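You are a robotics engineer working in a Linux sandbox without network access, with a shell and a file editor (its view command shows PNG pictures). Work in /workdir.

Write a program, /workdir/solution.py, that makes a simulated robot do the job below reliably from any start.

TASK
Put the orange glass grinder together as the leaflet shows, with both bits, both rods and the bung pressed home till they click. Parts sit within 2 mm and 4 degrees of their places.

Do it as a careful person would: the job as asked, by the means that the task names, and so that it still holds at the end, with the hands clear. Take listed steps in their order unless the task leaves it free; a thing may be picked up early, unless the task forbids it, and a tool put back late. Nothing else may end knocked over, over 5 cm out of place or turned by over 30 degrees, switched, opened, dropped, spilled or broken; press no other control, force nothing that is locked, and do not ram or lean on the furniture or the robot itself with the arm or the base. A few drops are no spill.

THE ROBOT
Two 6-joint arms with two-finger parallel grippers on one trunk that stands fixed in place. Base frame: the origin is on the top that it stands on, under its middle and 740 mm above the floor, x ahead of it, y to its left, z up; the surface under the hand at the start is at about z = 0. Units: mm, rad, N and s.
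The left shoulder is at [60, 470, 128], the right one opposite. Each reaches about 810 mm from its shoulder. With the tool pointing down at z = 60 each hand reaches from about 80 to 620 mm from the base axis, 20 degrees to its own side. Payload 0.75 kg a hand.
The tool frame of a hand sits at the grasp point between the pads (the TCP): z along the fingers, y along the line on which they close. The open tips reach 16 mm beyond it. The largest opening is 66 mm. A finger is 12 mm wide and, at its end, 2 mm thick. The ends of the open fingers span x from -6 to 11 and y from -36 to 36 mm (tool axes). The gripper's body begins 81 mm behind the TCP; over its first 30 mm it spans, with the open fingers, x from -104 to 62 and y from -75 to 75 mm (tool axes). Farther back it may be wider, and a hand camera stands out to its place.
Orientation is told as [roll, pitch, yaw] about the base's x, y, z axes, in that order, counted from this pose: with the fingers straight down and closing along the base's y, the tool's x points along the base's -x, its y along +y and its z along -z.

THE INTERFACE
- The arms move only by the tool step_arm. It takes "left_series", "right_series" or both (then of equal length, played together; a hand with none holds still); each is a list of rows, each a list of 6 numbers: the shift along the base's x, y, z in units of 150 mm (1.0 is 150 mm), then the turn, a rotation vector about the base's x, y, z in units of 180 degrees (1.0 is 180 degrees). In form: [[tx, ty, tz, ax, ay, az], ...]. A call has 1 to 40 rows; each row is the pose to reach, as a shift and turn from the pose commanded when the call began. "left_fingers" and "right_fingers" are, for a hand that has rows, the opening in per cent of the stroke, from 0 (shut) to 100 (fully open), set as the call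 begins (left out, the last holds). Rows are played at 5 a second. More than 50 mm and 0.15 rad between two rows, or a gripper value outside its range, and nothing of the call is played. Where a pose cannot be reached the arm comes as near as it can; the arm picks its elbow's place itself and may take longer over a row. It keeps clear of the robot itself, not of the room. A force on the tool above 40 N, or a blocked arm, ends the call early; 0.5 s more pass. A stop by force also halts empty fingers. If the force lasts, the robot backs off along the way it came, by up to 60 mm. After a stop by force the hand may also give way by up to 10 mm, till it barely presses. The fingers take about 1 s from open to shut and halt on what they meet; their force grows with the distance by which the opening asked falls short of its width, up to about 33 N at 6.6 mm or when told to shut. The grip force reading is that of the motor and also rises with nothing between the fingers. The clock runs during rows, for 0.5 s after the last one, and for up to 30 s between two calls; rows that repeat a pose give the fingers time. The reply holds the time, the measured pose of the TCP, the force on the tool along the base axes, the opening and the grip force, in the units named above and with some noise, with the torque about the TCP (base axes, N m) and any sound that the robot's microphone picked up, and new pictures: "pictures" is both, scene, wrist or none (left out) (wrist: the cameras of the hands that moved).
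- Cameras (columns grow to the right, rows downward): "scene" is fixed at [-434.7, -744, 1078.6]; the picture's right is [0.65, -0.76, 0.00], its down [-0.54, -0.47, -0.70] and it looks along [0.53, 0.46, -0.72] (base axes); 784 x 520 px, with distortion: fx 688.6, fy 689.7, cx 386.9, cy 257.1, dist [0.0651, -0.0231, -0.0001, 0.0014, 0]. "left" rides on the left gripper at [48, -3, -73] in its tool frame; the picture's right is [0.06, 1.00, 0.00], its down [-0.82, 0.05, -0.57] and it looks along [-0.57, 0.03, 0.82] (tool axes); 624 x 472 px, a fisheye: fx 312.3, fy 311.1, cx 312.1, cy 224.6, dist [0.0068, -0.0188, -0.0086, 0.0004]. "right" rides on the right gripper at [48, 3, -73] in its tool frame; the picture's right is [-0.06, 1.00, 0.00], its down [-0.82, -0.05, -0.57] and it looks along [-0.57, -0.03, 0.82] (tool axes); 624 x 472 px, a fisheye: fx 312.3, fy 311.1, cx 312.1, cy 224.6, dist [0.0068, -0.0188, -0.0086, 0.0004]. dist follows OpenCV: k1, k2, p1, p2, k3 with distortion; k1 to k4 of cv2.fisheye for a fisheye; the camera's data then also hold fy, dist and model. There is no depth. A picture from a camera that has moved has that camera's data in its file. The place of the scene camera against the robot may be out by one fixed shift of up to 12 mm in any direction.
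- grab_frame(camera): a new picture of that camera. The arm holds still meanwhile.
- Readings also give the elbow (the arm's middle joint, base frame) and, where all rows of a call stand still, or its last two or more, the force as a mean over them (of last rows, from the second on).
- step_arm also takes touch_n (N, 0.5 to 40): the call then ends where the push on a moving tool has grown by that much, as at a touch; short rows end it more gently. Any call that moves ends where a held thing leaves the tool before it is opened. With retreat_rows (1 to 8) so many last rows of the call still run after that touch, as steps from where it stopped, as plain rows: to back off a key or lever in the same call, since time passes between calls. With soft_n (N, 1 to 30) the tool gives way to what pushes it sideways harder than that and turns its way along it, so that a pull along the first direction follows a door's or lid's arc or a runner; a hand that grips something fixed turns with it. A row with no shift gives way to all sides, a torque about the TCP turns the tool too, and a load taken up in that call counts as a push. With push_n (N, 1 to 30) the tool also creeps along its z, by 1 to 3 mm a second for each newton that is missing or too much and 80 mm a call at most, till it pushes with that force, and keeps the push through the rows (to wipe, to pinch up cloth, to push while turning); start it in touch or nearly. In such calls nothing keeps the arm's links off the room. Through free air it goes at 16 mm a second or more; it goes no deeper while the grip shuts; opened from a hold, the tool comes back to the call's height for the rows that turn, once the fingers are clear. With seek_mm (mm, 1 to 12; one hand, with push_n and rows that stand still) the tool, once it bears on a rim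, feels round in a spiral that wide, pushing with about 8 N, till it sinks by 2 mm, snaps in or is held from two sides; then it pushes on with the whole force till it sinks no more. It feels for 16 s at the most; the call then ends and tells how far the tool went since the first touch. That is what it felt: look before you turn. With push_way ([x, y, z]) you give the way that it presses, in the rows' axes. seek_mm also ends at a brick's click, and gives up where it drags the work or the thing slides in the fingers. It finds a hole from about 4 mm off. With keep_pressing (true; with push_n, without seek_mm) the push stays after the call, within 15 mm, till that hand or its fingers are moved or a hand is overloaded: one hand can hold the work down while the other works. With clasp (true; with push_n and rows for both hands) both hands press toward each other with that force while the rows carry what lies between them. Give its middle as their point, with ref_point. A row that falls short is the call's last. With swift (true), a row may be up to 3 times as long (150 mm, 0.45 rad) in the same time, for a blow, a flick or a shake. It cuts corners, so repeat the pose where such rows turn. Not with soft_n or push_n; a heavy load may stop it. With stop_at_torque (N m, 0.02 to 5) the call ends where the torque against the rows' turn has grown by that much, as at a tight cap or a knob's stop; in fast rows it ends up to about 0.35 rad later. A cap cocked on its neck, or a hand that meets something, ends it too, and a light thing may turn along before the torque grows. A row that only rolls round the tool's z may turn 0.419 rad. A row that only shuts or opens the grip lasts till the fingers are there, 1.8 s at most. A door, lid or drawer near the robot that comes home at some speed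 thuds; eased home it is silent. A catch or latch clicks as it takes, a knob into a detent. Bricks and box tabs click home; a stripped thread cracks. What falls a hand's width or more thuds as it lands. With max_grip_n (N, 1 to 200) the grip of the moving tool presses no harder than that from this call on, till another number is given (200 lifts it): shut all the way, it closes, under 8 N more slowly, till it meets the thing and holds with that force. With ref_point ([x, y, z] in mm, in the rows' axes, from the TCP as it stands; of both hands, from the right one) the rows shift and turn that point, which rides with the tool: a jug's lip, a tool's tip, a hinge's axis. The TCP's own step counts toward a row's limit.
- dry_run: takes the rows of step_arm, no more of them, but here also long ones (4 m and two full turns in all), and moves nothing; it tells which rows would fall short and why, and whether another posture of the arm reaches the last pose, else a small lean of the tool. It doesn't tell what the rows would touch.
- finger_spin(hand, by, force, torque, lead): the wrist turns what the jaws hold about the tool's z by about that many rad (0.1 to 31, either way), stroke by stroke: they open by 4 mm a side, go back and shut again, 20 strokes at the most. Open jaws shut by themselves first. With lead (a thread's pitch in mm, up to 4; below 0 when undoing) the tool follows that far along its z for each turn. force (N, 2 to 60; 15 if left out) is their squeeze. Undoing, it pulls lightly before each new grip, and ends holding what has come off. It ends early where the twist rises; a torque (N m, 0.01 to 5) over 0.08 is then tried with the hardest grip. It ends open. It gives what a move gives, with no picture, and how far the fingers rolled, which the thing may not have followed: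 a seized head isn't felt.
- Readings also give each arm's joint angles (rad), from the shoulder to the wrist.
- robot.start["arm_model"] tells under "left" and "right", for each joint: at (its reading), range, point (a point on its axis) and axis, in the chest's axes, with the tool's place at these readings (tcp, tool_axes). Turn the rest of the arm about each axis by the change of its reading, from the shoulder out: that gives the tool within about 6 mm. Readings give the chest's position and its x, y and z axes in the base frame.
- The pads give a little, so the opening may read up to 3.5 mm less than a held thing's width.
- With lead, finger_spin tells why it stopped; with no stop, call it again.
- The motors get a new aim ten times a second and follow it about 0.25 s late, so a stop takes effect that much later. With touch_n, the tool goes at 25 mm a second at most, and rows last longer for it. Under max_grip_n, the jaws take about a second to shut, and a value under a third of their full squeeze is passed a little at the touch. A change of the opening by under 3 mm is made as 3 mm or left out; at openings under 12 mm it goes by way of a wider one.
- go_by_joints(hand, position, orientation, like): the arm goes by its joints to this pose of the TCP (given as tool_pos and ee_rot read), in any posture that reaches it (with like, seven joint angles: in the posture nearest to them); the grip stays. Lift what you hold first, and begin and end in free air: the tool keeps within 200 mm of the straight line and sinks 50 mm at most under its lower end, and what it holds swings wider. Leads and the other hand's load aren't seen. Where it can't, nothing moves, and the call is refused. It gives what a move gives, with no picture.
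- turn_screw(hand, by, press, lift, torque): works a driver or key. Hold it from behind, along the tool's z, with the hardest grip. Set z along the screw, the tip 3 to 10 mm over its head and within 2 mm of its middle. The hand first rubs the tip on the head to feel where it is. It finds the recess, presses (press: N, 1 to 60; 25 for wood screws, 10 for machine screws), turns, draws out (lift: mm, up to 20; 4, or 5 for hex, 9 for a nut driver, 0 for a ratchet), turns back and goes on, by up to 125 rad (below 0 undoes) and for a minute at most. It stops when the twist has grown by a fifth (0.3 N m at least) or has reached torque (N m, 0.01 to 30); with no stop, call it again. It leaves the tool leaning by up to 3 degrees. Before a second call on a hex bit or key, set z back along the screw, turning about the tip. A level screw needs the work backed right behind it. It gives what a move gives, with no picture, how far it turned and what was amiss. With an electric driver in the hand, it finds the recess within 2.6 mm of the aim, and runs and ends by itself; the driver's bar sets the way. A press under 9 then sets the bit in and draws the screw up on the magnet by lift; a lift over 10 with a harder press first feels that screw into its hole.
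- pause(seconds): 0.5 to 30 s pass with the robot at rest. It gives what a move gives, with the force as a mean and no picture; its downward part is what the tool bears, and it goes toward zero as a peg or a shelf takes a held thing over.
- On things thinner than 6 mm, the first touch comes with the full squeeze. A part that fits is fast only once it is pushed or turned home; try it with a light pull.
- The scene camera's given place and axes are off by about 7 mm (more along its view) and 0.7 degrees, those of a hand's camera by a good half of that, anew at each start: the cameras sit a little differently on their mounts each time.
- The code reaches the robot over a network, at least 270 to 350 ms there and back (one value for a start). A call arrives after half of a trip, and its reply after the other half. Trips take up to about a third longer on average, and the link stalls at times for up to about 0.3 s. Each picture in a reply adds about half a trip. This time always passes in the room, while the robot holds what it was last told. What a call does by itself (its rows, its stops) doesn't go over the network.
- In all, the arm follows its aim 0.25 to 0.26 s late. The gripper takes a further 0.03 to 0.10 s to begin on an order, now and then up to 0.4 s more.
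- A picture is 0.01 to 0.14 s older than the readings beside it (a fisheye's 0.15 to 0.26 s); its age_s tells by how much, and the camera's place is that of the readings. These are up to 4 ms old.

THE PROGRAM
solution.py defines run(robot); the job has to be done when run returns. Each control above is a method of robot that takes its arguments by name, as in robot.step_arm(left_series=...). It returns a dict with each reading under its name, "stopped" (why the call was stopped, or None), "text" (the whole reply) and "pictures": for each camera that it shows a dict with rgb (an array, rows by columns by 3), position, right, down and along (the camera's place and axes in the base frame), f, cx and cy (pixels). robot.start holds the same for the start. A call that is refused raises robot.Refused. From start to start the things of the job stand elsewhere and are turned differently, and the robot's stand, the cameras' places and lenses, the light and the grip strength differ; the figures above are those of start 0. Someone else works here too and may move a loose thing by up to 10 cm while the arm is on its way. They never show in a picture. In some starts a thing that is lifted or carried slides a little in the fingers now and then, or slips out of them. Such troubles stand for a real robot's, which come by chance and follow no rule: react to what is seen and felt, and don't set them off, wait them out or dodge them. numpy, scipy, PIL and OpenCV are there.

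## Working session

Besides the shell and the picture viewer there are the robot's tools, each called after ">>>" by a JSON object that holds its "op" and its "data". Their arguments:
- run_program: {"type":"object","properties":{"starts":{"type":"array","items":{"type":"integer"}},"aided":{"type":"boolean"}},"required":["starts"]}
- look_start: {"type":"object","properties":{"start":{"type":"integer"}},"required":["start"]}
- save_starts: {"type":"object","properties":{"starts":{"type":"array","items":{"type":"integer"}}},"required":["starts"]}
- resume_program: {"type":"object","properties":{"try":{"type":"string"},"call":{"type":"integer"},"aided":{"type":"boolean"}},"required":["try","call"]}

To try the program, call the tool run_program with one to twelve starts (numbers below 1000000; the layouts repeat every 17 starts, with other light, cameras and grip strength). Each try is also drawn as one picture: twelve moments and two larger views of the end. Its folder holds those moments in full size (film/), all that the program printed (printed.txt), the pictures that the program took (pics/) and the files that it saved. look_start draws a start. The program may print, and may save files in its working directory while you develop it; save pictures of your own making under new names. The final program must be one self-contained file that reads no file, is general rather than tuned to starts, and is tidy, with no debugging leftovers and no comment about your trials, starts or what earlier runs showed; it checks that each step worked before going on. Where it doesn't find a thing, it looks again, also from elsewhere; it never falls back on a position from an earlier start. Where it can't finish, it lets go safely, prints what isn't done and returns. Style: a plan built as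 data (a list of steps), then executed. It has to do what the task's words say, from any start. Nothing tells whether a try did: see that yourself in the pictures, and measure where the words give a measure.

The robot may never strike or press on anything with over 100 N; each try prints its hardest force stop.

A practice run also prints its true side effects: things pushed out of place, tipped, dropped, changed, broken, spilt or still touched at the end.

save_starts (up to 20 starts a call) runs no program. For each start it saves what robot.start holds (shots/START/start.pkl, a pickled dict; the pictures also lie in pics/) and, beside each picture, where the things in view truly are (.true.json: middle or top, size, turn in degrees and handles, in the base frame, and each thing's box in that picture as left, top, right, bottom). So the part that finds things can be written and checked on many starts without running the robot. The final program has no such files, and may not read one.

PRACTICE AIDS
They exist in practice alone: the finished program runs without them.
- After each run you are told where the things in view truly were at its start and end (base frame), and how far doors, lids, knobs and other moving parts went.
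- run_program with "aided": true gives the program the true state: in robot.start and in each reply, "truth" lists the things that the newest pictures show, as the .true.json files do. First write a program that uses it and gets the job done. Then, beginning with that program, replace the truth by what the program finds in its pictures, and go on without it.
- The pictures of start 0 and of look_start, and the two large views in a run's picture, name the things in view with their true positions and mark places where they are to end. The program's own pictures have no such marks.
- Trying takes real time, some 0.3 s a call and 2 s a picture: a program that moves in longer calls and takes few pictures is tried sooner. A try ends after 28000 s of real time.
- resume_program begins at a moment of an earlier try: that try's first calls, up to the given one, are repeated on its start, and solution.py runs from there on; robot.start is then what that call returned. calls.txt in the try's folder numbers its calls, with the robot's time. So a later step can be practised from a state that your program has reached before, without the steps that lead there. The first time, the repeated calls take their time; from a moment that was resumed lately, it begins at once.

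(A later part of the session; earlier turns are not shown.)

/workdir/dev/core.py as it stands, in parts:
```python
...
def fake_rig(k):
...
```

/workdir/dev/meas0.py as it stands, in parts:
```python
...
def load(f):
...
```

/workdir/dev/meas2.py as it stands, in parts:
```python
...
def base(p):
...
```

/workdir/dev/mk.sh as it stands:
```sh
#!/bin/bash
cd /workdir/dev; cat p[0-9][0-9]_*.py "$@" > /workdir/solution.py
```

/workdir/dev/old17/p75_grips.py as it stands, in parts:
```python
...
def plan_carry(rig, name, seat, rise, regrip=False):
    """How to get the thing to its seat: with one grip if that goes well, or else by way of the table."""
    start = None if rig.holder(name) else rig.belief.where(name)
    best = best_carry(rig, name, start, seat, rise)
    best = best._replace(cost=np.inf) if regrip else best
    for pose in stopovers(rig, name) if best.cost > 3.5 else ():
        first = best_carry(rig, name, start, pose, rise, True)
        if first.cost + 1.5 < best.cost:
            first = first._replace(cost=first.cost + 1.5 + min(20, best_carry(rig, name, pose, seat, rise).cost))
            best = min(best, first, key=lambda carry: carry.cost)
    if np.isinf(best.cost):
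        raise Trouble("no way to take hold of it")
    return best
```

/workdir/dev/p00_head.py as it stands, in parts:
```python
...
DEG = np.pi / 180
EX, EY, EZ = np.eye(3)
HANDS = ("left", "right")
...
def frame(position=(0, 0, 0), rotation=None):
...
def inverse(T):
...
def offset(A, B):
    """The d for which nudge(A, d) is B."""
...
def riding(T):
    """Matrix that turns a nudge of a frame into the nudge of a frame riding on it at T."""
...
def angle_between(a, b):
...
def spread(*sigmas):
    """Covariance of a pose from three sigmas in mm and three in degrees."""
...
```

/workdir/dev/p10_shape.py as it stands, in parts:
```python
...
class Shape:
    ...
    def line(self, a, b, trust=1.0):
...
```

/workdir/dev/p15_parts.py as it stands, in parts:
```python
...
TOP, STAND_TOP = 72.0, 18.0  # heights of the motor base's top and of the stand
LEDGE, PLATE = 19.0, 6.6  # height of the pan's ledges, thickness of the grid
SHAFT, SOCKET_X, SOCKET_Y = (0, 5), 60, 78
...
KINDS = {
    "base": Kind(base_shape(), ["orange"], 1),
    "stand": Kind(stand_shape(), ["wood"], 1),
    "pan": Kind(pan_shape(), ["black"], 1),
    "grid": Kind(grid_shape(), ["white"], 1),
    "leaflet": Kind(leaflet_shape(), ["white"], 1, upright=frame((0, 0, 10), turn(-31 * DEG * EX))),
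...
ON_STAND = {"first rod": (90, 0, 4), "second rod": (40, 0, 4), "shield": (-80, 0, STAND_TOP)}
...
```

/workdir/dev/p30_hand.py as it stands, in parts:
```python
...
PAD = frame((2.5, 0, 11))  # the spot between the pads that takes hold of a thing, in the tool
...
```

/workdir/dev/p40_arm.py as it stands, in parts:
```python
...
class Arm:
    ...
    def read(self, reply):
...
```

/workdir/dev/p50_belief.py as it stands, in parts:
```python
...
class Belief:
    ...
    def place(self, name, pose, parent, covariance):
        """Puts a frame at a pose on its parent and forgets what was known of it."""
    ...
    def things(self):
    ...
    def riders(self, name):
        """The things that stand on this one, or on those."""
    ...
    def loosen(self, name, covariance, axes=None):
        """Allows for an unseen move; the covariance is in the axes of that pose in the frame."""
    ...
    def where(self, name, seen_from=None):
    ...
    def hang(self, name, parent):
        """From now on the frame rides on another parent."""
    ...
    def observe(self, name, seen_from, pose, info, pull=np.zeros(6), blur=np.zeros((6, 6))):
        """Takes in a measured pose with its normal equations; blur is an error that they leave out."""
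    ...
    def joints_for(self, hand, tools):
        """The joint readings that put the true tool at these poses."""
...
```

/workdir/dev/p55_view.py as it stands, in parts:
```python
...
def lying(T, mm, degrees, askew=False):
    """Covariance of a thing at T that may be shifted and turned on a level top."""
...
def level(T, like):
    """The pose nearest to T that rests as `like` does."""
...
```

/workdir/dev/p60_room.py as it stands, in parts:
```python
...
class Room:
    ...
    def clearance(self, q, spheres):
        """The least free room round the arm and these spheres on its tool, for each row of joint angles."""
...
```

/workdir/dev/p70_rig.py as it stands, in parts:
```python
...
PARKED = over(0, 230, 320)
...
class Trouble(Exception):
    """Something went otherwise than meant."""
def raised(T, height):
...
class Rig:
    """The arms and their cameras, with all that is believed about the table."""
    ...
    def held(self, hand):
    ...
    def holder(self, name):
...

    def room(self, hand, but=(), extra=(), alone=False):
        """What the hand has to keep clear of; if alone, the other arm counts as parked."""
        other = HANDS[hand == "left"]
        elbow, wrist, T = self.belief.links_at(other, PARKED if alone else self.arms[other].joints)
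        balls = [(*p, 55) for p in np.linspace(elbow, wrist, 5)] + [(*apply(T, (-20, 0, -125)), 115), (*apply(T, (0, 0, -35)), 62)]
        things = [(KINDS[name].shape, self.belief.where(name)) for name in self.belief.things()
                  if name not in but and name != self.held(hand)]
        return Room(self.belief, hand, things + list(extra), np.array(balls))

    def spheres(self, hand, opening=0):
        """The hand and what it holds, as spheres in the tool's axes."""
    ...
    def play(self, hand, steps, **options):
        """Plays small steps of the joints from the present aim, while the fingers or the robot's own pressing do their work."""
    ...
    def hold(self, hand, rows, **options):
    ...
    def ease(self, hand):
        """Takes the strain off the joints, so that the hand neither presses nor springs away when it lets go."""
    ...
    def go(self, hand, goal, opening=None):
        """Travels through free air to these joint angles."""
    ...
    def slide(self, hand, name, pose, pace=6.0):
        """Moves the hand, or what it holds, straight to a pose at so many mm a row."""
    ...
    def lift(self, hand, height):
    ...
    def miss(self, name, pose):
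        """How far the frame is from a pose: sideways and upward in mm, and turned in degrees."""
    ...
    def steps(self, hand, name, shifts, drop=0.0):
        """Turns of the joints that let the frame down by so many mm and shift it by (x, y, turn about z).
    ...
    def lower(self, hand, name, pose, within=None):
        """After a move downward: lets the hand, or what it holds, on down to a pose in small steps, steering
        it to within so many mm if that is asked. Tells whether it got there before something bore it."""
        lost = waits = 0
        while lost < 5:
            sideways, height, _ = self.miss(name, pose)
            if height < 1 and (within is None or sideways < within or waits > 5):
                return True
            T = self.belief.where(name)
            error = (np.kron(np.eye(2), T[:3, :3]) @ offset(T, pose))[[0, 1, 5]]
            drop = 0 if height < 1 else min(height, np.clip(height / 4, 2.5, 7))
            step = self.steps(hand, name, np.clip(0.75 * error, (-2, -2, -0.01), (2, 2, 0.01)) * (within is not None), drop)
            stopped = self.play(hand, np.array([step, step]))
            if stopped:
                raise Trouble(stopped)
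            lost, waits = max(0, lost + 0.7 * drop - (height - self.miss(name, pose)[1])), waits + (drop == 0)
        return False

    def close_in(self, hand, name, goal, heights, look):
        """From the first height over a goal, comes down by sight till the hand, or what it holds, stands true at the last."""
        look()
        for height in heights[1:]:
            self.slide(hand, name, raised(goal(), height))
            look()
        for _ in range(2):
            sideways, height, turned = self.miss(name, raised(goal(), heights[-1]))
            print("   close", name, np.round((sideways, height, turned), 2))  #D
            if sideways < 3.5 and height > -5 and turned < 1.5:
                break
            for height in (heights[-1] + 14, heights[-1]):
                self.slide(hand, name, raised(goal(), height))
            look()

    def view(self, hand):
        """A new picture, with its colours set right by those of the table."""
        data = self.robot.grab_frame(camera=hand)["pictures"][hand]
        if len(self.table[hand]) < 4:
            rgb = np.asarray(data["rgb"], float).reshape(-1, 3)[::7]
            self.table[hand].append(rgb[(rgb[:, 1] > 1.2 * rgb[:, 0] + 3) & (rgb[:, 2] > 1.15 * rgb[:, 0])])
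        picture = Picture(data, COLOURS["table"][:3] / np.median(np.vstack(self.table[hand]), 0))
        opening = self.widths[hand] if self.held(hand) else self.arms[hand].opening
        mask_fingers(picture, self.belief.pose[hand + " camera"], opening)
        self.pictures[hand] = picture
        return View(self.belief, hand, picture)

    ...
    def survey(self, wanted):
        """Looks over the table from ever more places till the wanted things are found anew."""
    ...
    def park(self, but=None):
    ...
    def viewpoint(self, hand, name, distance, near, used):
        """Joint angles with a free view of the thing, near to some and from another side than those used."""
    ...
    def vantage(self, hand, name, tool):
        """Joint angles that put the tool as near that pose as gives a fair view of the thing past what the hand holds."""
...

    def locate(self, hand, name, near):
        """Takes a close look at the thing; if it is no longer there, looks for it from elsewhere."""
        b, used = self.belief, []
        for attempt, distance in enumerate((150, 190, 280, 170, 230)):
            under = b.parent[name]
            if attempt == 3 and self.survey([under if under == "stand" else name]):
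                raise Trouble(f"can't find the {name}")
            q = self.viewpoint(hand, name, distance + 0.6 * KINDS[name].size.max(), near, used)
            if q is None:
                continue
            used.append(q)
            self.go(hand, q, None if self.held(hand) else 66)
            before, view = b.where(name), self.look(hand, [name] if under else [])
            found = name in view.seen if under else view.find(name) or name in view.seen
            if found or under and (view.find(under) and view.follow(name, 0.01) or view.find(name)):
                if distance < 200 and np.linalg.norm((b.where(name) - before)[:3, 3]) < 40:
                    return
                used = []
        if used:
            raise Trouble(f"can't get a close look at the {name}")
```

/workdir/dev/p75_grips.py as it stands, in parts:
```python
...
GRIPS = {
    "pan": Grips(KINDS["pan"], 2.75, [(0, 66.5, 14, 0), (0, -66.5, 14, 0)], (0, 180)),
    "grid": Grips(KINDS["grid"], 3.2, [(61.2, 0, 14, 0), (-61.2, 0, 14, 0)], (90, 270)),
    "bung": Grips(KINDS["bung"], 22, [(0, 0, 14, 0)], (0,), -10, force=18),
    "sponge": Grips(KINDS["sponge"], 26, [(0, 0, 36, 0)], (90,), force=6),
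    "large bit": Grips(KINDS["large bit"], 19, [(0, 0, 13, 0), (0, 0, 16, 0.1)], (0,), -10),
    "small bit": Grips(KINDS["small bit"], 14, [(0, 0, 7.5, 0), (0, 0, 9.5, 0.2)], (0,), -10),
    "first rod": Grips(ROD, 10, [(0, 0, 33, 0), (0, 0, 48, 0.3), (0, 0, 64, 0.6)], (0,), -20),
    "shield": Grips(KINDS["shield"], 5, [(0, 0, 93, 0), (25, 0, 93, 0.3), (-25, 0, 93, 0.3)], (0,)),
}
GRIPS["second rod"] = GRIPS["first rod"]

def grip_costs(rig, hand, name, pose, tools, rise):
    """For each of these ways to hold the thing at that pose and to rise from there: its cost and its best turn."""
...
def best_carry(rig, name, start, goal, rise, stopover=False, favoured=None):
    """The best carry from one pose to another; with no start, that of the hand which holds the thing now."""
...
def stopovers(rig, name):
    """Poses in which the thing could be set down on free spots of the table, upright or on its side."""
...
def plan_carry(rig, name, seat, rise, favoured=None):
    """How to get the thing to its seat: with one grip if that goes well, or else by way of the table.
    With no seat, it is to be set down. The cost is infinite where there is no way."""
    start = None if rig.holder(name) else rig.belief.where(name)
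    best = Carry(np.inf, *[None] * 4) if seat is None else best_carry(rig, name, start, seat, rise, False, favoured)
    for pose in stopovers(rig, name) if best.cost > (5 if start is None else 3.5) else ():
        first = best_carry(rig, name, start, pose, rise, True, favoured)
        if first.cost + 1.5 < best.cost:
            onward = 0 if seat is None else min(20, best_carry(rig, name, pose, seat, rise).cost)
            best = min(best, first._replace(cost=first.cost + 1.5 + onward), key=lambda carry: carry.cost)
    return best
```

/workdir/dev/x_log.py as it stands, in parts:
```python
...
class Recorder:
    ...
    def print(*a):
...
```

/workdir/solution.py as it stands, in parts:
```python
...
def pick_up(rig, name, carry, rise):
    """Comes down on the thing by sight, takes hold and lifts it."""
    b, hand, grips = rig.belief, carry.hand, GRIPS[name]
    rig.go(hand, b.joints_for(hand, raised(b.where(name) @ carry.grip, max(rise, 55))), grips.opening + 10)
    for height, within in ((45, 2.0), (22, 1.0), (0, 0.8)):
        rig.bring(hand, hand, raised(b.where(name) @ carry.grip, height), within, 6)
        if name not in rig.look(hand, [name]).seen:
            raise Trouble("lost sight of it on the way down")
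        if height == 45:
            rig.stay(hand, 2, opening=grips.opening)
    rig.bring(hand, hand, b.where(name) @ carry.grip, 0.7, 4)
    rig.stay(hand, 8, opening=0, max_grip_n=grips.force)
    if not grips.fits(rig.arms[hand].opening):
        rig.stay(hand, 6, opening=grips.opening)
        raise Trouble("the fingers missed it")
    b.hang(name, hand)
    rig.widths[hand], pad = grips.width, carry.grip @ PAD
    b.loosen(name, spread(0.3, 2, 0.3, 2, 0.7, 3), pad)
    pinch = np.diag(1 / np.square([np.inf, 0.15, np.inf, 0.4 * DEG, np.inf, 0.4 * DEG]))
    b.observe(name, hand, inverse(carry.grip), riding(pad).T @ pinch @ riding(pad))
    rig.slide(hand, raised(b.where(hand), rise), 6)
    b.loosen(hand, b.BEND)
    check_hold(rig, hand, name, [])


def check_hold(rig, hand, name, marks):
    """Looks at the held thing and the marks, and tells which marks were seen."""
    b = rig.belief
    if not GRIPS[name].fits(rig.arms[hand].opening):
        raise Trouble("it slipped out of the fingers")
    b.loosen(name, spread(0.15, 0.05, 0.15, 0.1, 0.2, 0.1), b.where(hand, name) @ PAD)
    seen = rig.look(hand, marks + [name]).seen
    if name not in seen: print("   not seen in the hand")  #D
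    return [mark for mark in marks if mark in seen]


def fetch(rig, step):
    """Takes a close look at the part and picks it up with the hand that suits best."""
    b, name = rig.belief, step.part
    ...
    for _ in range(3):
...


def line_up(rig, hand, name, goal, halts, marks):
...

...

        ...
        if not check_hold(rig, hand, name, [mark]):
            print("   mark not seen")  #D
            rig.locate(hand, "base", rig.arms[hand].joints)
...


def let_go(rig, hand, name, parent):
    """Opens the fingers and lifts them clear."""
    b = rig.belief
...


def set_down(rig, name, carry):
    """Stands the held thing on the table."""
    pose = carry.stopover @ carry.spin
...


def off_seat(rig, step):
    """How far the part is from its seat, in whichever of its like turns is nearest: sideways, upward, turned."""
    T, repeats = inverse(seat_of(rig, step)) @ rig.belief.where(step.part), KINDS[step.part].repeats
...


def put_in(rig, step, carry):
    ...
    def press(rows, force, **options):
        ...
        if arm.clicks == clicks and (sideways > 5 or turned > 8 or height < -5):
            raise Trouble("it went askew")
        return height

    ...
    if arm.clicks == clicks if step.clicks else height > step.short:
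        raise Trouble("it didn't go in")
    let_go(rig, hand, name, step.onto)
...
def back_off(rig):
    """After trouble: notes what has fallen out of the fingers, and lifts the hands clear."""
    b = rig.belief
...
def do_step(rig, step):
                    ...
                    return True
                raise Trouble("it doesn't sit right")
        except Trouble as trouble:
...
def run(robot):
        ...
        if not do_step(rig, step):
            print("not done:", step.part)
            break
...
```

```bash
cd /workdir/dev && python3 - <<'E'
import pickle,numpy as np
np.set_printoptions(precision=1,suppress=True,linewidth=200)
d=[]
for k in (1,2,3,6):
    for v,h,_,es in pickle.load(open(f'/workdir/runs/018_start{k}/id.pkl','rb')):
        if v=='D': d.append(np.diff(es[:,2]))
d=np.array(d); print(np.sort(d.ravel())[:12], np.sort((d[:,1:]+d[:,:-1]).ravel())[:8], d.mean(0))
def sub(f,a,b,n=1):
    s=open(f).read(); assert s.count(a)>=1,(f,a); open(f,'w').write(s.replace(a,b) if n==0 else s.replace(a,b,n))
s=open('p70_rig.py').read()
a=s.index('    def close_in(self'); b=s.index('    def view(self')
s=s[:a]+'''    def close_in(self, hand, name, goal, top, last, look):
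        """From the top height over a goal, comes down by sight till the hand, or what it holds, stands true at the last."""
        look()
        for start in ((top + last) / 2, last + 14, last + 14):
            for height in (start, last):
                fall = self.miss(name, raised(goal(), height))[1]
                self.slide(hand, name, raised(goal(), height))
                look()
            sideways, height, turned = self.miss(name, raised(goal(), last))
            print("   close", name, np.round((fall, sideways, height, turned), 2))  #D
            if fall > 4 and sideways < 3.5 and height > -5 and turned < 1.5:
                break

'''+s[b:]
s=s.replace("while lost < 5:","while lost < 3.2:")
open('p70_rig.py','w').write(s)
sub('p75_grips.py','''        first = best_carry(rig, name, start, pose, rise, True, favoured)
''','''        first = best_carry(rig, name, start, raised(pose, 10 * (start is None)), rise, True, favoured)
''')
E
cat > p80_job.py <<'E'


# ------------------------------------------------------------------ the job

# A part goes onto another thing at a seat, straight down from `rise` above it. On the way it can catch at the
# heights `rims`. By its own weight or a light push it comes to within `short` of the seat; if it clicks, it is then pressed home.
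Step = collections.namedtuple("Step", "part onto seat rise rims short clicks")
PLAN = [
    Step("pan", "base", (0, -15, TOP), 86, (52.5, 21.5, 6), 1.9, False),
    Step("grid", "pan", (0, 0, LEDGE), 68, (33.5, 6.3), 2.2, False),
    Step("bung", "grid", (36, -40, PLATE - 7), 45, (7,), 4, True),
    Step("sponge", "grid", (0, 37.5, 3.6 - LEDGE), 58, (22,), 2.2, False),
    Step("large bit", "base", (*SHAFT, TOP + 22), 66, (30.5,), 13, True),
    Step("small bit", "base", (*SHAFT, TOP + 44.3), 56, (8.2,), 5, True),
    Step("first rod", "base", (SOCKET_X, SOCKET_Y, TOP - 14), 70, (14,), 6, True),
    Step("second rod", "base", (-SOCKET_X, SOCKET_Y, TOP - 14), 70, (14,), 6, True),
    Step("shield", "base", (0, SOCKET_Y, TOP + 10), 86, (51,), 4, False),
]
ATTEMPTS = 10
DOWNWARD = [0, 0, -1]


def seat_of(rig, step):
    return rig.belief.where(step.onto) @ frame(step.seat)


def off_seat(rig, step):
    """How far the part is from its seat, in whichever of its like turns is nearest: sideways, upward, turned."""
    T, repeats = inverse(seat_of(rig, step)) @ rig.belief.where(step.part), KINDS[step.part].repeats
    turned = min(np.linalg.norm(offset(T, spin)[3:]) for spin in GRIPS[step.part].turns) if repeats else angle_between(T[:3, 2], EZ)
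    return np.hypot(*T[:2, 3]), T[2, 3], turned / DEG


def check_hold(rig, hand, name, marks):
    """Looks at the held thing and the marks, and tells whether one of the marks was seen."""
    b = rig.belief
    if rig.arms[hand].opening < GRIPS[name].narrowest:
        raise Trouble("it slipped out of the fingers")
    b.loosen(name, spread(0.15, 0.05, 0.15, 0.1, 0.2, 0.1), b.where(hand, name) @ PAD)
    seen = rig.look(hand, marks + [name]).seen
    if name not in seen or marks and marks[0] not in seen: print("      only", seen)  #D
    return any(mark in seen for mark in marks)


def pick_up(rig, name, carry, rise):
    """Comes down on the thing by sight, takes hold and lifts it."""
    b, hand, grips = rig.belief, carry.hand, GRIPS[name]

    def goal():
        return b.where(name) @ carry.grip

    def look():
        if name not in rig.look(hand, [name]).seen:
            raise Trouble("lost sight of it on the way down")

    rig.go(hand, b.joints_for(hand, raised(goal(), rise)), grips.opening)
    rig.close_in(hand, hand, goal, rise, 20, look)
    if not rig.lower(hand, hand, raised(goal(), 3), 1.5):
        raise Trouble("the fingers met something")
    look()
    rig.lower(hand, hand, goal(), 0.6)
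    print("   grasp", np.round(rig.miss(hand, goal()), 2))  #D
    rig.hold(hand, 8, opening=0, max_grip_n=grips.force)
    if not grips.narrowest < rig.arms[hand].opening < grips.width + 2.5:
        rig.hold(hand, 6, opening=grips.opening)
        raise Trouble("the fingers missed it")
    b.hang(name, hand)
    rig.widths[hand], pad = grips.width, carry.grip @ PAD
    b.loosen(name, spread(0.3, 2, 0.3, 2, 0.7, 3), pad)
    pinch = np.diag(1 / np.square([np.inf, 0.15, np.inf, 0.4 * DEG, np.inf, 0.4 * DEG]))
    b.observe(name, hand, inverse(carry.grip), riding(pad).T @ pinch @ riding(pad))
    rig.lift(hand, rise)
    b.loosen(hand, b.BEND)
    check_hold(rig, hand, name, [])


def fetch(rig, step):
    """Takes a close look at the part and picks it up with the hand that suits best."""
    b, name, hand = rig.belief, step.part, None
    carry = plan_carry(rig, name, seat_of(rig, step), step.rise)
    for _ in range(3):
        if hand is None or carry.hand not in (hand, None):
            hand = carry.hand or rig.nearer_hand(name)
            rig.locate(hand, name, b.joints_for(hand, b.where(name) @ carry.grip) if carry.hand else None)
            carry = plan_carry(rig, name, seat_of(rig, step), step.rise, hand)
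            if carry.hand: print(name, carry.hand, round(carry.cost, 2), "tilt", round(np.degrees(np.arcsin(carry.grip[2, 0]))), "at", (carry.grip @ PAD)[:3, 3].round(), carry.stopover is not None)  #D
    if np.isinf(carry.cost):
        raise Trouble("no way to take hold of it")
    rig.park(but=carry.hand)
    pick_up(rig, name, carry, step.rise)


def let_go(rig, hand, name, parent, rise):
    """Opens the fingers and lifts them clear."""
    b = rig.belief
    rig.hold(hand, 6, opening=GRIPS[name].opening)
    b.hang(name, parent)
    b.loosen(name, spread(0.7, 0.7, 1, 1, 1, 1))
    rig.lift(hand, rise)


def set_down(rig, name, carry, rise):
    """Stands the held thing on the table."""
    b, hand, pose = rig.belief, carry.hand, carry.stopover @ carry.spin
    rig.go(hand, b.joints_for(hand, raised(pose, 40) @ b.where(hand, name)))
    rig.close_in(hand, name, lambda: pose, 40, 3, lambda: check_hold(rig, hand, name, []))
    rig.lower(hand, name, raised(pose, -20))
    rig.ease(hand)
    let_go(rig, hand, name, None, rise)


class Fitting:
    """One go at getting a held part into its seat."""

    def __init__(self, rig, step, carry):
        self.rig, self.step, self.hand, self.spin = rig, step, carry.hand, carry.spin
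        self.clicks = rig.arms[self.hand].clicks
        self.marks = [step.onto] + [name for name in rig.belief.riders(step.onto) if name == "grid"]

    def goal(self, height=0):
        return raised(seat_of(self.rig, self.step) @ self.spin, height)

    def look(self):
        return check_hold(self.rig, self.hand, self.step.part, self.marks)

    def clicked(self):
        return self.rig.arms[self.hand].clicks > self.clicks

    def line_up(self):
        """Makes sure that the seat is still where it was, and brings the part over it."""
        rig, step, hand = self.rig, self.step, self.hand

        def above():
            return self.goal(step.rise) @ rig.belief.where(hand, step.part)

        rig.go(hand, rig.vantage(hand, step.onto, above()))
        if not self.look():
            print("   mark not seen")  #D
            rig.locate(hand, "base")
        rig.go(hand, rig.belief.joints_for(hand, above()))
        rig.close_in(hand, step.part, self.goal, step.rise, step.rims[0] + 11, self.look)

    def let_down(self):
        """Centres the part anew over each rim, and lowers it till something bears it."""
        lower = functools.partial(self.rig.lower, self.hand, self.step.part)
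        for rim in self.step.rims:
            if not lower(self.goal(rim + 5), 1.0):
                return
            self.look()
            lower(self.goal(rim + 2.5), 0.45)
            print("   rim", rim, np.round(self.rig.miss(self.step.part, self.goal(rim)), 2))  #D
            if not lower(self.goal(rim - 3), np.inf):
                return
        lower(self.goal(-8))

    def height(self):
        """Takes the strain off the part and tells how high it stands above its seat."""
        felt = np.round(off_seat(self.rig, self.step), 1), self.rig.arms[self.hand].force  #D
        self.rig.ease(self.hand)
        if not self.clicked():
            self.look()
        sideways, height, turned = off_seat(self.rig, self.step)
        print("   felt", *felt, "seen", np.round((sideways, height, turned), 1), "CLICK" * self.clicked())  #D
        if not self.clicked() and (sideways > 5 or turned > 8 or height < -5):
            raise Trouble("it went askew")
        return height

    def stir_in(self):
        """Where a loose part has caught, moves it round in ever wider spirals under a light push."""
        angles, swell = np.arange(26) * np.pi / 4, np.r_[np.linspace(0.3, 1, 20), np.linspace(0.8, 0, 6)]
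        spiral = swell[:, None] * np.c_[np.cos(angles), np.sin(angles), 0.004 * np.sin(1.5 * angles)]
        for size in (4, 6, 9):
            if self.height() < self.step.short:
                return True
            print("   stir", size)  #D
            self.rig.play(self.hand, self.rig.steps(self.hand, self.step.part, size * spiral), push_n=3, push_way=DOWNWARD)
        return self.height() < self.step.short

    def press_home(self):
        """Feels for the way in and presses ever harder, till the part clicks."""
        height = self.height()
        for force, size in ((15, 3), (22, 4), (29, 5)):
            if not self.clicked() and height > self.step.short:
                stopped = self.rig.hold(self.hand, 3, push_n=force, push_way=DOWNWARD, seek_mm=size)  #D
                print("   seek", force, (stopped or "")[30:70])  #D
                height = self.height()
            if not self.clicked() and height < self.step.short + 4:
                print("   press", force)  #D
                self.rig.hold(self.hand, 14, push_n=force, push_way=DOWNWARD, soft_n=3)
                height = self.height()
        return self.clicked()


def sits(rig, step, hand):
    """Whether the part is seen on its seat: from where the hand is, or else from better places."""
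    b, name, used = rig.belief, step.part, []
    for limit in (1.4, 1.9, 2.2):
        if used:
            b.loosen(name, spread(1, 1, 1, 1.5, 1.5, 1.5))
            q = rig.viewpoint(hand, name, 130 + 0.7 * KINDS[name].size.max(), used[-1], used)
            rig.go(hand, used[-1] if q is None else q, 66)
        used.append(rig.arms[hand].joints)
        seen = name in rig.look(hand, [step.onto, name]).seen
        sideways, height, turned = off_seat(rig, step)
        print("   after", seen, np.round(off_seat(rig, step), 2))  #D
        if seen and max(0.9 * sideways, abs(height), 0.6 * turned) < limit:
            return True
    return False


def put_in(rig, step, carry):
    """Takes the held part to its seat, works it in, lets go and checks the outcome."""
    b, fitting = rig.belief, Fitting(rig, step, carry)
    fitting.line_up()
    fitting.let_down()
    went_in = fitting.press_home() if step.clicks else fitting.stir_in()
    b.loosen(step.onto, spread(0.5, 0.5, 0.1, 0.05, 0.05, 0.3))
    if not went_in:
        raise Trouble("it didn't go in")
    let_go(rig, carry.hand, step.part, step.onto, min(step.rise, 60))
    if step.clicks:
        b.place(step.part, frame(step.seat), step.onto, spread(0.4, 0.4, 0.4, 1, 1, 1))
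    elif not sits(rig, step, carry.hand):
        raise Trouble("it doesn't sit right")


def back_off(rig):
    """After trouble: notes what has fallen out of the fingers, and lifts the hands clear."""
    b = rig.belief
    for hand, arm in rig.arms.items():
        name = rig.held(hand)
        if name:
            rig.hold(hand, 3)
        if name and arm.opening < GRIPS[name].narrowest:
            T = level(b.where(name), np.eye(4))
            b.place(name, T, None, lying(T, 30, 30))
        for _ in range(4):
            if rig.room(hand).clearance(arm.joints[None], rig.spheres(hand))[0] < 15:
                rig.lift(hand, 30)


def do_step(rig, step):
    """Gets one part to its seat. Where something goes wrong it tries anew, and shuns the posture in which it did."""
    name, tries = step.part, 0
    rig.shunned = {hand: [] for hand in HANDS}
    for attempt in range(ATTEMPTS):
        try:
            if attempt:
                back_off(rig)
            if not rig.holder(name):
                fetch(rig, step)
                tries = 0
            carry = plan_carry(rig, name, seat_of(rig, step) if tries < 3 else None, step.rise)
            if np.isinf(carry.cost):
                raise Trouble("no way to put it down")
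            if carry.stopover is not None:
                set_down(rig, name, carry, step.rise)
                continue
            tries += 1
            put_in(rig, step, carry)
            return True
        except Trouble as trouble:
            print(f"{name}: {trouble}")
            for hand, arm in rig.arms.items():
                if np.abs(arm.joints - PARKED).max() > 0.1:
                    rig.shunned[hand].append(arm.joints)
    return False


def finish(rig):
    """Puts down whatever is still held, and takes the hands clear."""
    for _ in range(3):
        try:
            back_off(rig)
            for name in filter(None, map(rig.held, HANDS)):
                carry = plan_carry(rig, name, None, 50)
                if np.isfinite(carry.cost):
                    set_down(rig, name, carry, 50)
            return rig.park()
        except Trouble as trouble:
            print(f"clearing away: {trouble}")


def find_things(rig):
    """Finds all that is on the table, and takes a close look at the motor base. Tells what is missing."""
    missing = set(KINDS) - set(ON_STAND)
    for _ in range(3):
        try:
            missing = rig.survey(missing) if missing else []
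            if not missing:
                rig.locate(rig.nearer_hand("base"), "base")
                break
        except Trouble as trouble:
            print(f"looking round: {trouble}")
    return missing


def run(robot):
    rig = Rig(robot)
    missing, todo = find_things(rig), list(PLAN)
    if missing:
        print("not found:", ", ".join(missing))
    while todo and {todo[0].part, todo[0].onto} <= set(rig.belief.things()) and do_step(rig, todo[0]):
        todo.pop(0)
    finish(rig)
    print("not done: " + ", ".join(step.part for step in todo) if todo else "the grinder is put together")
E
python3 - <<'E'
def sub(f,a,b,n=1):
    s=open(f).read(); assert s.count(a)>=1,(f,a); open(f,'w').write(s.replace(a,b) if n==0 else s.replace(a,b,n))
sub('p70_rig.py','''    def locate(self, hand, name, near):
        """Takes a close look at the thing; if it is no longer there, looks for it from elsewhere."""
        b, used = self.belief, []
''','''    def locate(self, hand, name, near=None):
        """Takes a close look at the thing, from near these joint angles; if it is no longer there, looks for it from elsewhere."""
        self.park(but=hand)
        b, used, near = self.belief, [], self.arms[hand].joints if near is None else near
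''')
sub('p70_rig.py','''    def room(self, hand''','''    def nearer_hand(self, name):
        return HANDS[int(self.belief.where(name)[1, 3] < 0)]

    def room(self, hand''')
E
cat > t_plan.py <<'E'
from core import *
import sys,time
for k in map(int,sys.argv[1:]):
    rig=fake_rig(k); b=rig.belief; line=[]; t0=time.time()
    for st in PLAN:
        if st.part in b.pose:
            c=plan_carry(rig,st.part,seat_of(rig,st),st.rise)
            if c.hand:
                tilt=np.degrees(np.arcsin((c.grip[:3,0])[2]))
                s=f"{st.part[:7]} {c.hand[0]} {c.cost:.1f} t{tilt:.0f}{'*' if c.stopover is not None else ''}"
                if st.part=='large bit': s+=' z%.0f cam%.1f'%((c.grip@PAD)[2,3],(c.spin@c.grip)[1,0])
                line.append(s)
            else: line.append(st.part+' NONE')
        b.place(st.part,frame(st.seat),st.onto,spread(1,1,1,1,1,1))
    print(k,' | '.join(line),round(time.time()-t0),flush=True)
E
export OMP_NUM_THREADS=1; (python3 t_plan.py 0 1 2 3 4 5 6 7 8 > /tmp/p1.txt &  python3 t_plan.py 9 10 11 12 13 14 15 16 > /tmp/p2.txt; wait); cat /tmp/p1.txt /tmp/p2.txt
```

```text
[-0.4 -0.3 -0.2 -0.2 -0.1 -0.1  0.1  0.2  0.4  0.4  0.4  0.4] [0.2 1.1 1.4 1.7 1.8 2.  2.1 2.3] [2.2 2.1 2.4 2.2 2.5 2.3 2.4 2.3]
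0 pan l 0.4 t-15 | grid r 0.4 t0 | bung r 0.4 t0 | sponge r 0.0 t0 | large b r 0.2 t-15 z13 cam-1.0 | small b r 0.3 t-7 | first r r 0.1 t-30 | second  l 0.0 t-15 | shield l 1.0 t-45 6
1 pan l 0.1 t0 | grid r 0.3 t0 | bung r 0.5 t0 | sponge r 0.0 t0 | large b r 0.4 t0 z16 cam1.0 | small b r 0.2 t-7 | first r l 0.1 t-30 | second  l 0.1 t-22 | shield l 1.9 t0* 10
2 pan l 0.2 t-7 | grid r 0.3 t0 | bung l 0.8 t-15 | sponge r 0.1 t0 | large b r 0.1 t-15 z13 cam-1.0 | small b r 0.3 t-7 | first r l 0.1 t-22 | second  l 0.0 t-15 | shield l 0.3 t-22 7
3 pan l 0.0 t0 | grid r 0.5 t0 | bung l 5.6 t60 | sponge r 0.0 t0 | large b r 1.0 t7 z13 cam1.0 | small b r 0.2 t-7 | first r l 0.0 t-15 | second  l 0.0 t-15 | shield l 3.3 t-45* 12
4 pan l 0.4 t7 | grid r 0.4 t0 | bung l 0.8 t-15 | sponge r 0.1 t-7 | large b r 0.1 t-15 z13 cam-1.0 | small b r 0.3 t-7 | first r l 0.5 t-37 | second  l 0.0 t-15 | shield l 0.9 t38 5
5 pan l 0.3 t-7 | grid r 0.3 t0 | bung r 0.4 t0 | sponge r 0.0 t0 | large b r 1.1 t15 z13 cam1.0 | small b r 0.2 t-7 | first r l 0.1 t-22 | second  l 0.0 t-15 | shield l 0.3 t-22 7
6 pan l 0.5 t-15 | grid r 0.3 t0 | bung r 0.4 t0 | sponge r 0.1 t0 | large b r 0.1 t-15 z13 cam-1.0 | small b r 0.2 t-7 | first r l 0.0 t-15 | second  l 0.0 t-15 | shield l 0.7 t-30 7
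7 pan l 0.6 t22 | grid r 0.3 t0 | bung l 0.7 t-7 | sponge r 0.1 t-7 | small b r 0.5 t0 | first r l 0.3 t-38 | second  l 0.0 t-15 | shield l 0.7 t-38 4
8 pan l 0.3 t7 | grid r 1.1 t15 | bung l 0.5 t-7 | sponge r 0.4 t22 | large b l 1.3 t-7 z16 cam1.0 | small b l 0.3 t-15 | first r l 0.0 t-15 | second  l 0.0 t-15 | shield l 0.3 t-22 7
9 pan l 0.3 t-15 | grid r 0.3 t0 | bung l 2.1 t-22 | sponge r 0.1 t-7 | large b r 0.1 t-15 z13 cam-1.0 | small b r 0.3 t-7 | first r l 0.7 t-38 | second  l 0.0 t-15 | shield l 0.9 t38 5
10 pan l 0.2 t-7 | grid r 0.3 t0 | bung l 1.9 t-22 | sponge r 2.5 t45* | large b r 0.1 t-15 z13 cam-1.0 | small b r 0.2 t-7 | first r l 0.0 t-15 | second  l 0.0 t-15 | shield l 0.3 t-22 8
11 pan l 0.0 t0 | grid r 1.1 t-15 | bung l 1.8 t-22 | sponge l 0.3 t-22 | large b r 0.7 t-7 z16 cam1.0 | small b l 0.2 t-15 | first r l 0.0 t-15 | second  l 0.0 t-15 | shield l 0.3 t-22 6
12 pan l 0.4 t7 | grid r 0.3 t0 | bung l 1.4 t7 | sponge r 1.0 t22 | large b r 0.1 t-15 z13 cam-1.0 | small b r 0.3 t-7 | first r r 0.0 t-15 | second  r 0.0 t-22 | shield l 0.2 t-15 8
13 pan l 0.0 t0 | grid r 0.4 t0 | bung l 0.5 t0 | sponge r 0.3 t-15 | large b r 0.3 t-15 z13 cam-1.0 | small b r 0.4 t-15 | first r l 0.0 t-15 | second  l 0.0 t-15 | shield l 0.2 t-15 7
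14 pan l 0.2 t0 | grid r 0.4 t0 | bung l 0.9 t7 | sponge r 0.6 t22 | large b l 0.2 t-22 z13 cam-0.9 | small b r 0.5 t-22 | first r l 0.0 t-15 | second  l 0.0 t-15 | shield l 0.4 t-22 6
15 pan l 0.1 t0 | grid r 0.4 t0 | bung NONE | sponge r 0.1 t-7 | large b r 0.6 t-7 z16 cam1.0 | small b r 0.2 t-7 | first r l 0.0 t-15 | second  l 0.0 t-15 | shield l 2.9 t-45* 12
16 pan l 0.4 t-7 | grid r 0.3 t0 | bung l 0.5 t-7 | sponge r 0.5 t30 | large b r 0.1 t-15 z13 cam-1.0 | small b r 1.0 t15 | first r l 0.1 t-22 | second  l 0.0 t-15 | shield l 0.3 t-22 7
```

```bash
cd /workdir/dev && export OMP_NUM_THREADS=1 && sed -i 's/while lost < 3.2:/while lost < 4.5:/' p70_rig.py && sed -i 's/"bung": Grips(KINDS\["bung"\], 22, \[(0, 0, 14, 0)\]/"bung": Grips(KINDS["bung"], 22, [(0, 0, 14.5, 0), (0, 0, 16.5, 0.3)]/' p75_grips.py && cat > /tmp/d15.py <<'E'
import sys; sys.path.insert(0,'/workdir/dev')
from core import *
for k in (15,3):
    rig=fake_rig(k); b=rig.belief
    for st in PLAN[:2]: b.place(st.part,frame(st.seat),st.onto,spread(1,1,1,1,1,1))
    print(b.where('bung'))
    for h in HANDS:
        c,f=grip_costs(rig,h,'bung',b.where('bung'),GRIPS['bung'].tools,45); print(h,c)
        c,f=grip_costs(rig,h,'bung',seat_of(rig,PLAN[2]),GRIPS['bung'].tools,45); print(' seat',c)
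        for p in list(stopovers(rig,'bung'))[:2]:
            c,f=grip_costs(rig,h,'bung',p,GRIPS['bung'].tools,45); print(' stop',p[:2,3],c)
E
python3 /tmp/d15.py; python3 - <<'E'
import json
for k in (15,3):
    import glob
    for f in glob.glob(f'/workdir/shots/{k}/pics/*scene*.true.json'):
        d=json.load(open(f)); d=d if isinstance(d,list) else d.get('things',d)
        for t in d:
            if 'bung' in str(t): print(k,t)
E
```

```text
[[ -0.74  -0.46   0.48 351.43]
 [  0.67  -0.52   0.53 122.92]
 [  0.     0.72   0.69   3.05]
 [  0.     0.     0.     1.  ]]
left [  inf   inf   inf   inf   inf   inf   inf   inf   inf   inf   inf   inf   inf   inf   inf   inf   inf   inf 16.39   inf   inf   inf   inf   inf   inf   inf   inf   inf   inf   inf   inf   inf   inf
   inf]
 seat [2.13 2.57 2.59 2.14 1.24 0.77 0.54 0.3  0.12 0.26 0.44 0.59 0.72 0.81 0.83 0.79 0.83 0.43 0.39 0.35 0.26 0.17 0.1  0.03 0.02 0.02 0.02 0.04 0.06 0.09 0.13 0.14 0.14 0.22]
 stop [ 220. -160.] [inf inf inf inf inf inf inf inf inf inf inf inf inf inf inf inf inf inf inf inf inf inf inf inf inf inf inf inf inf inf inf inf inf inf]
 stop [ 100. -160.] [ inf  inf  inf  inf  inf 3.32 0.19  inf  inf  inf  inf  inf  inf  inf  inf  inf  inf  inf  inf  inf  inf  inf 3.36 0.2   inf  inf  inf  inf  inf  inf  inf  inf  inf  inf]
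right [inf inf inf inf inf inf inf inf inf inf inf inf inf inf inf inf inf inf inf inf inf inf inf inf inf inf inf inf inf inf inf inf inf inf]
 seat [ inf 9.11 2.57 2.13 1.25 0.77 0.51 0.3  0.73 0.5  0.5  0.63 0.75 0.84 9.42  inf  inf  inf 1.26 0.33 0.27 0.19 0.08 0.02 0.02 0.68 0.32 0.12 0.09 0.12 0.27 6.83  inf  inf]
 stop [ 220. -160.] [ inf 0.19 0.16 0.15 0.13 0.08 0.03 0.   0.   0.01 0.01 0.02 0.03 0.03 0.1   inf  inf  inf 0.19 0.16 0.15 0.13 0.08 0.03 0.   0.   0.01 0.01 0.02 0.03 0.03 0.06  inf  inf]
 stop [ 100. -160.] [ inf 0.21 0.19 0.16 0.14 0.09 0.05 0.   0.   0.01 0.03 0.04 0.06 0.07 0.13  inf  inf  inf 0.21 0.19 0.16 0.13 0.08 0.05 0.   0.   0.01 0.03 0.04 0.06 0.07 0.08  inf  inf]
[[  0.05  -0.     1.   426.51]
 [  1.     0.    -0.05 185.5 ]
 [  0.     1.     0.    11.  ]
 [  0.     0.     0.     1.  ]]
left [1.12 5.68  inf  inf  inf  inf  inf  inf  inf  inf  inf  inf  inf  inf  inf 2.48 1.23 1.17 5.73  inf  inf  inf  inf  inf  inf  inf  inf  inf  inf  inf  inf  inf 7.48 1.27]
 seat [2.08 2.55 2.59 2.15 1.26 0.79 0.53 0.29 0.11 0.26 0.44 0.6  0.73 0.81 0.83 0.79 0.78 0.39 0.37 0.35 0.28 0.19 0.11 0.05 0.01 0.01 0.03 0.04 0.06 0.1  0.13 0.14 0.14 0.18]
 stop [340. -20.] [ inf  inf 0.14 0.1  0.06 0.02 0.01 0.   0.02 0.06 0.06 0.07 0.24 8.54  inf  inf  inf  inf  inf 0.14 0.1  0.06 0.02 0.01 0.   0.02 0.06 0.06 0.07 0.13 8.54  inf  inf  inf]
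 stop [200. 180.] [ inf 0.23 0.17 0.15 0.13 0.09 0.04 0.   0.01 0.01 0.01 0.01 0.03 0.09 0.2   inf  inf  inf 0.23 0.17 0.15 0.13 0.09 0.04 0.   0.   0.01 0.01 0.01 0.03 0.09 0.14  inf  inf]
right [inf inf inf inf inf inf inf inf inf inf inf inf inf inf inf inf inf inf inf inf inf inf inf inf inf inf inf inf inf inf inf inf inf inf]
 seat [ inf 9.17 2.57 2.11 1.22 0.78 0.53 0.3  0.35 0.35 0.48 0.63 0.75 0.82 1.37 1.65  inf  inf 1.32 0.33 0.26 0.17 0.09 0.04 0.02 0.27 0.12 0.08 0.1  0.12 0.14 0.7  0.82  inf]
 stop [340. -20.] [ inf 0.41 0.18 0.12 0.07 0.01 0.   0.   0.   0.02 0.08 0.1  0.14 0.27 0.41  inf  inf  inf 0.4  0.18 0.12 0.07 0.01 0.   0.   0.   0.03 0.08 0.1  0.12 0.27 0.35  inf  inf]
 stop [200. 180.] [inf inf inf inf inf inf inf inf inf inf inf inf inf inf inf inf inf inf inf inf inf inf inf inf inf inf inf inf inf inf inf inf inf inf]
15 {'name': 'filler bung', 'centre': [356.0, 128.0, 10.0], 'size': [22.0, 22.0, 19.0], 'yaw': 138.0, 'tilt': 45, 'foot_top_z': [-8.0, 27.0], 'box': [306, 310, 318, 324]}
3 {'name': 'filler bung', 'centre': [436.0, 185.0, 11.0], 'size': [22.0, 22.0, 19.0], 'yaw': 87.0, 'tilt': 90, 'foot_top_z': [-2.0, 24.0], 'box': [360, 268, 367, 276]}
```

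```bash
cd /workdir/dev && ./mk.sh x_log.py && python3 -m pyflakes ../solution.py 2>/dev/null; python3 -c "
import cv2,numpy as np
ims=[]
for k,c in ((15,(312,317)),(3,(363,272))):
    import glob
    im=cv2.imread(glob.glob(f'/workdir/shots/{k}/pics/*scene.png')[0]); ims.append(cv2.resize(im[c[1]-45:c[1]+45,c[0]-60:c[0]+60],None,fx=5,fy=5,interpolation=cv2.INTER_CUBIC))
cv2.imwrite('/workdir/tmp/a.png',np.hstack(ims))"
```

```text
(no output)
```

View /workdir/tmp/a.png

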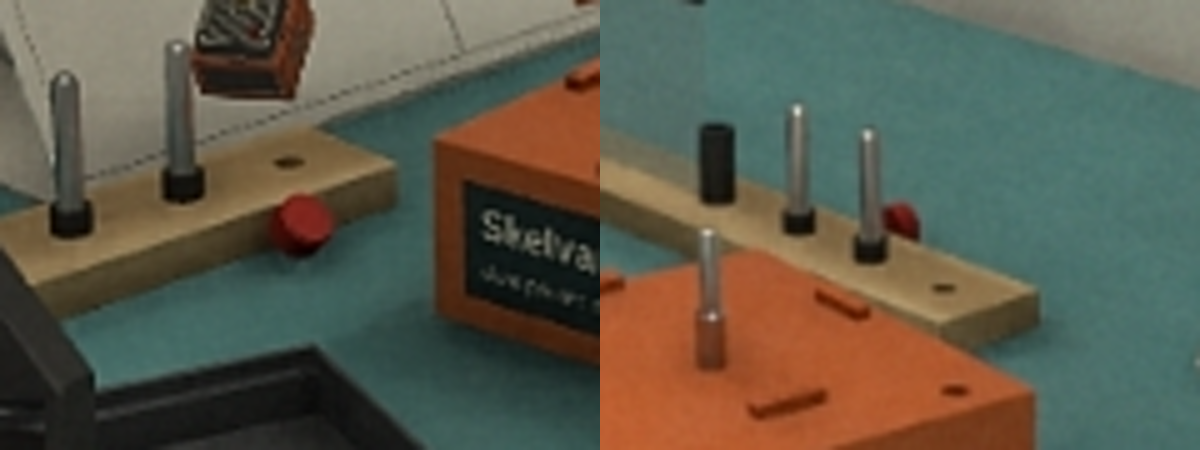

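>>> {"op": "run_program", "data": {"starts": [2,6,15], "aided": true}}

```text
start 2: the program ran to its end; ended at 973 s after 536 calls; force stops 0; side effects: none; picture: runs/019_start2/film.png
truly, at the start (base frame, mm): grinder motor base middle [194.0, -37.0, 63.0], turned -91.0 degrees; grinder water pan middle [144.0, 277.0, 13.0], turned -91.0 degrees; grinder work grid middle [139.0, -283.0, 12.0], turned -20.0 degrees; wick sponge middle [283.0, -161.0, 23.0], turned -172.0 degrees; splash shield middle [343.0, 319.0, 69.0], turned -84.0 degrees; large grinding bit middle [381.0, -130.0, 11.0], turned -25.0 degrees; small grinding bit middle [313.0, -421.0, 15.0], turned 36.0 degrees; filler bung middle [99.0, 83.0, 10.0], turned 7.0 degrees; shield rod middle [356.0, 200.0, 42.0], turned -84.0 degrees; shield rod middle [361.0, 150.0, 42.0], turned -84.0 degrees; draining stand middle [352.0, 240.0, 16.0], turned -84.0 degrees; grinder leaflet middle [550.0, -119.0, 133.0], turned -93.0 degrees
truly, at the end (base frame, mm): grinder motor base middle [194.0, -37.0, 63.0], turned -91.0 degrees; grinder water pan middle [178.0, -38.0, 85.0], turned -91.0 degrees; grinder work grid middle [178.0, -38.0, 103.0], turned -91.0 degrees; wick sponge middle [215.0, -39.0, 99.0], turned 89.0 degrees; splash shield middle [272.0, -38.0, 133.0], turned -91.0 degrees; large grinding bit middle [199.0, -38.0, 105.0], turned -65.0 degrees; small grinding bit middle [199.0, -38.0, 131.0], turned 29.0 degrees; filler bung middle [137.0, -74.0, 101.0], turned -11.0 degrees; shield rod middle [273.0, 21.0, 96.0], turned -151.0 degrees; shield rod middle [271.0, -99.0, 96.0], turned -89.0 degrees; draining stand middle [349.0, 241.0, 16.0], turned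 -84.0 degrees
[94] grid: lost sight of it on the way down
[536] the grinder is put together

start 6: the program ran to its end; ended at 1701 s after 969 calls; force stops 0; side effects: none; picture: runs/019_start6/film.png
truly, at the start (base frame, mm): grinder motor base middle [252.0, -98.0, 63.0], turned -6.0 degrees; grinder water pan middle [157.0, 198.0, 13.0], turned -95.0 degrees; grinder work grid middle [323.0, -408.0, 12.0], turned -128.0 degrees; wick sponge middle [382.0, -87.0, 23.0], turned -9.0 degrees; splash shield middle [319.0, 344.0, 69.0], turned -88.0 degrees; large grinding bit middle [151.0, -267.0, 11.0], turned 116.0 degrees; small grinding bit middle [395.0, -205.0, 15.0], turned -44.0 degrees; filler bung middle [401.0, -34.0, 10.0], turned 37.0 degrees; shield rod middle [324.0, 224.0, 42.0], turned -88.0 degrees; shield rod middle [326.0, 174.0, 42.0], turned -88.0 degrees; grinder leaflet middle [565.0, -228.0, 133.0], turned -101.0 degrees; draining stand middle [322.0, 264.0, 16.0], turned -88.0 degrees
truly, at the end (base frame, mm): grinder motor base middle [252.0, -98.0, 63.0], turned -6.0 degrees; grinder water pan middle [251.0, -113.0, 85.0], turned -5.0 degrees; grinder work grid middle [252.0, -112.0, 103.0], turned -5.0 degrees; wick sponge middle [255.0, -75.0, 99.0], turned -5.0 degrees; splash shield middle [260.0, -21.0, 133.0], turned -6.0 degrees; large grinding bit middle [252.0, -93.0, 105.0], turned 150.0 degrees; small grinding bit middle [253.0, -92.0, 131.0], turned -43.0 degrees; filler bung middle [284.0, -155.0, 101.0], turned 43.0 degrees; shield rod middle [200.0, -14.0, 96.0], turned -171.0 degrees; shield rod middle [320.0, -27.0, 96.0], turned -80.0 degrees; draining stand middle [320.0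, 266.0, 16.0], turned -88.0 degrees; grinder leaflet middle [565.0, -228.0, 133.0], turned -101.0 degrees
[37] pan: stopped in row 17 (left hand): the held thing left the tool; the commanded pose is now the measured one
[127] grid: lost sight of it on the way down
[187] grid: it doesn't sit right
[258] grid: it didn't go in
[318] grid: it doesn't sit right
[388] grid: it went askew
[450] grid: it doesn't sit right
[516] grid: it doesn't sit right
[969] the grinder is put together

start 15: the program ran to its end; ended at 1141 s after 621 calls; force stops 0; side effects: none; picture: runs/019_start15/film.png
truly, at the start (base frame, mm): grinder motor base middle [206.0, 21.0, 63.0], turned -169.0 degrees; grinder water pan middle [194.0, 285.0, 13.0], turned -14.0 degrees; grinder work grid middle [292.0, -180.0, 12.0], turned 92.0 degrees; wick sponge middle [235.0, -320.0, 23.0], turned 25.0 degrees; splash shield middle [391.0, 321.0, 69.0], turned -89.0 degrees; large grinding bit middle [407.0, -142.0, 11.0], turned 40.0 degrees; small grinding bit middle [311.0, -295.0, 15.0], turned 125.0 degrees; filler bung middle [356.0, 128.0, 10.0], turned 138.0 degrees; shield rod middle [393.0, 201.0, 42.0], turned -89.0 degrees; shield rod middle [395.0, 151.0, 42.0], turned -89.0 degrees; grinder leaflet middle [552.0, -31.0, 133.0], turned -86.0 degrees; draining stand middle [393.0, 241.0, 16.0], turned -89.0 degrees
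truly, at the end (base frame, mm): grinder motor base middle [206.0, 21.0, 63.0], turned -169.0 degrees; grinder water pan middle [203.0, 35.0, 85.0], turned -169.0 degrees; grinder work grid middle [202.0, 34.0, 103.0], turned -169.0 degrees; wick sponge middle [210.0, -2.0, 99.0], turned 11.0 degrees; splash shield middle [222.0, -55.0, 133.0], turned -169.0 degrees; large grinding bit middle [207.0, 16.0, 105.0], turned 78.0 degrees; small grinding bit middle [207.0, 16.0, 131.0], turned 173.0 degrees; filler bung middle [159.0, 67.0, 101.0], turned -178.0 degrees; shield rod middle [280.0, -44.0, 96.0], turned -157.0 degrees; shield rod middle [163.0, -67.0, 96.0], turned -91.0 degrees; draining stand middle [388.0, 245.0, 16.0], turned -89.0 degrees
[163] grid: it went askew
[218] bung: lost sight of it on the way down
[621] the grinder is put together
```

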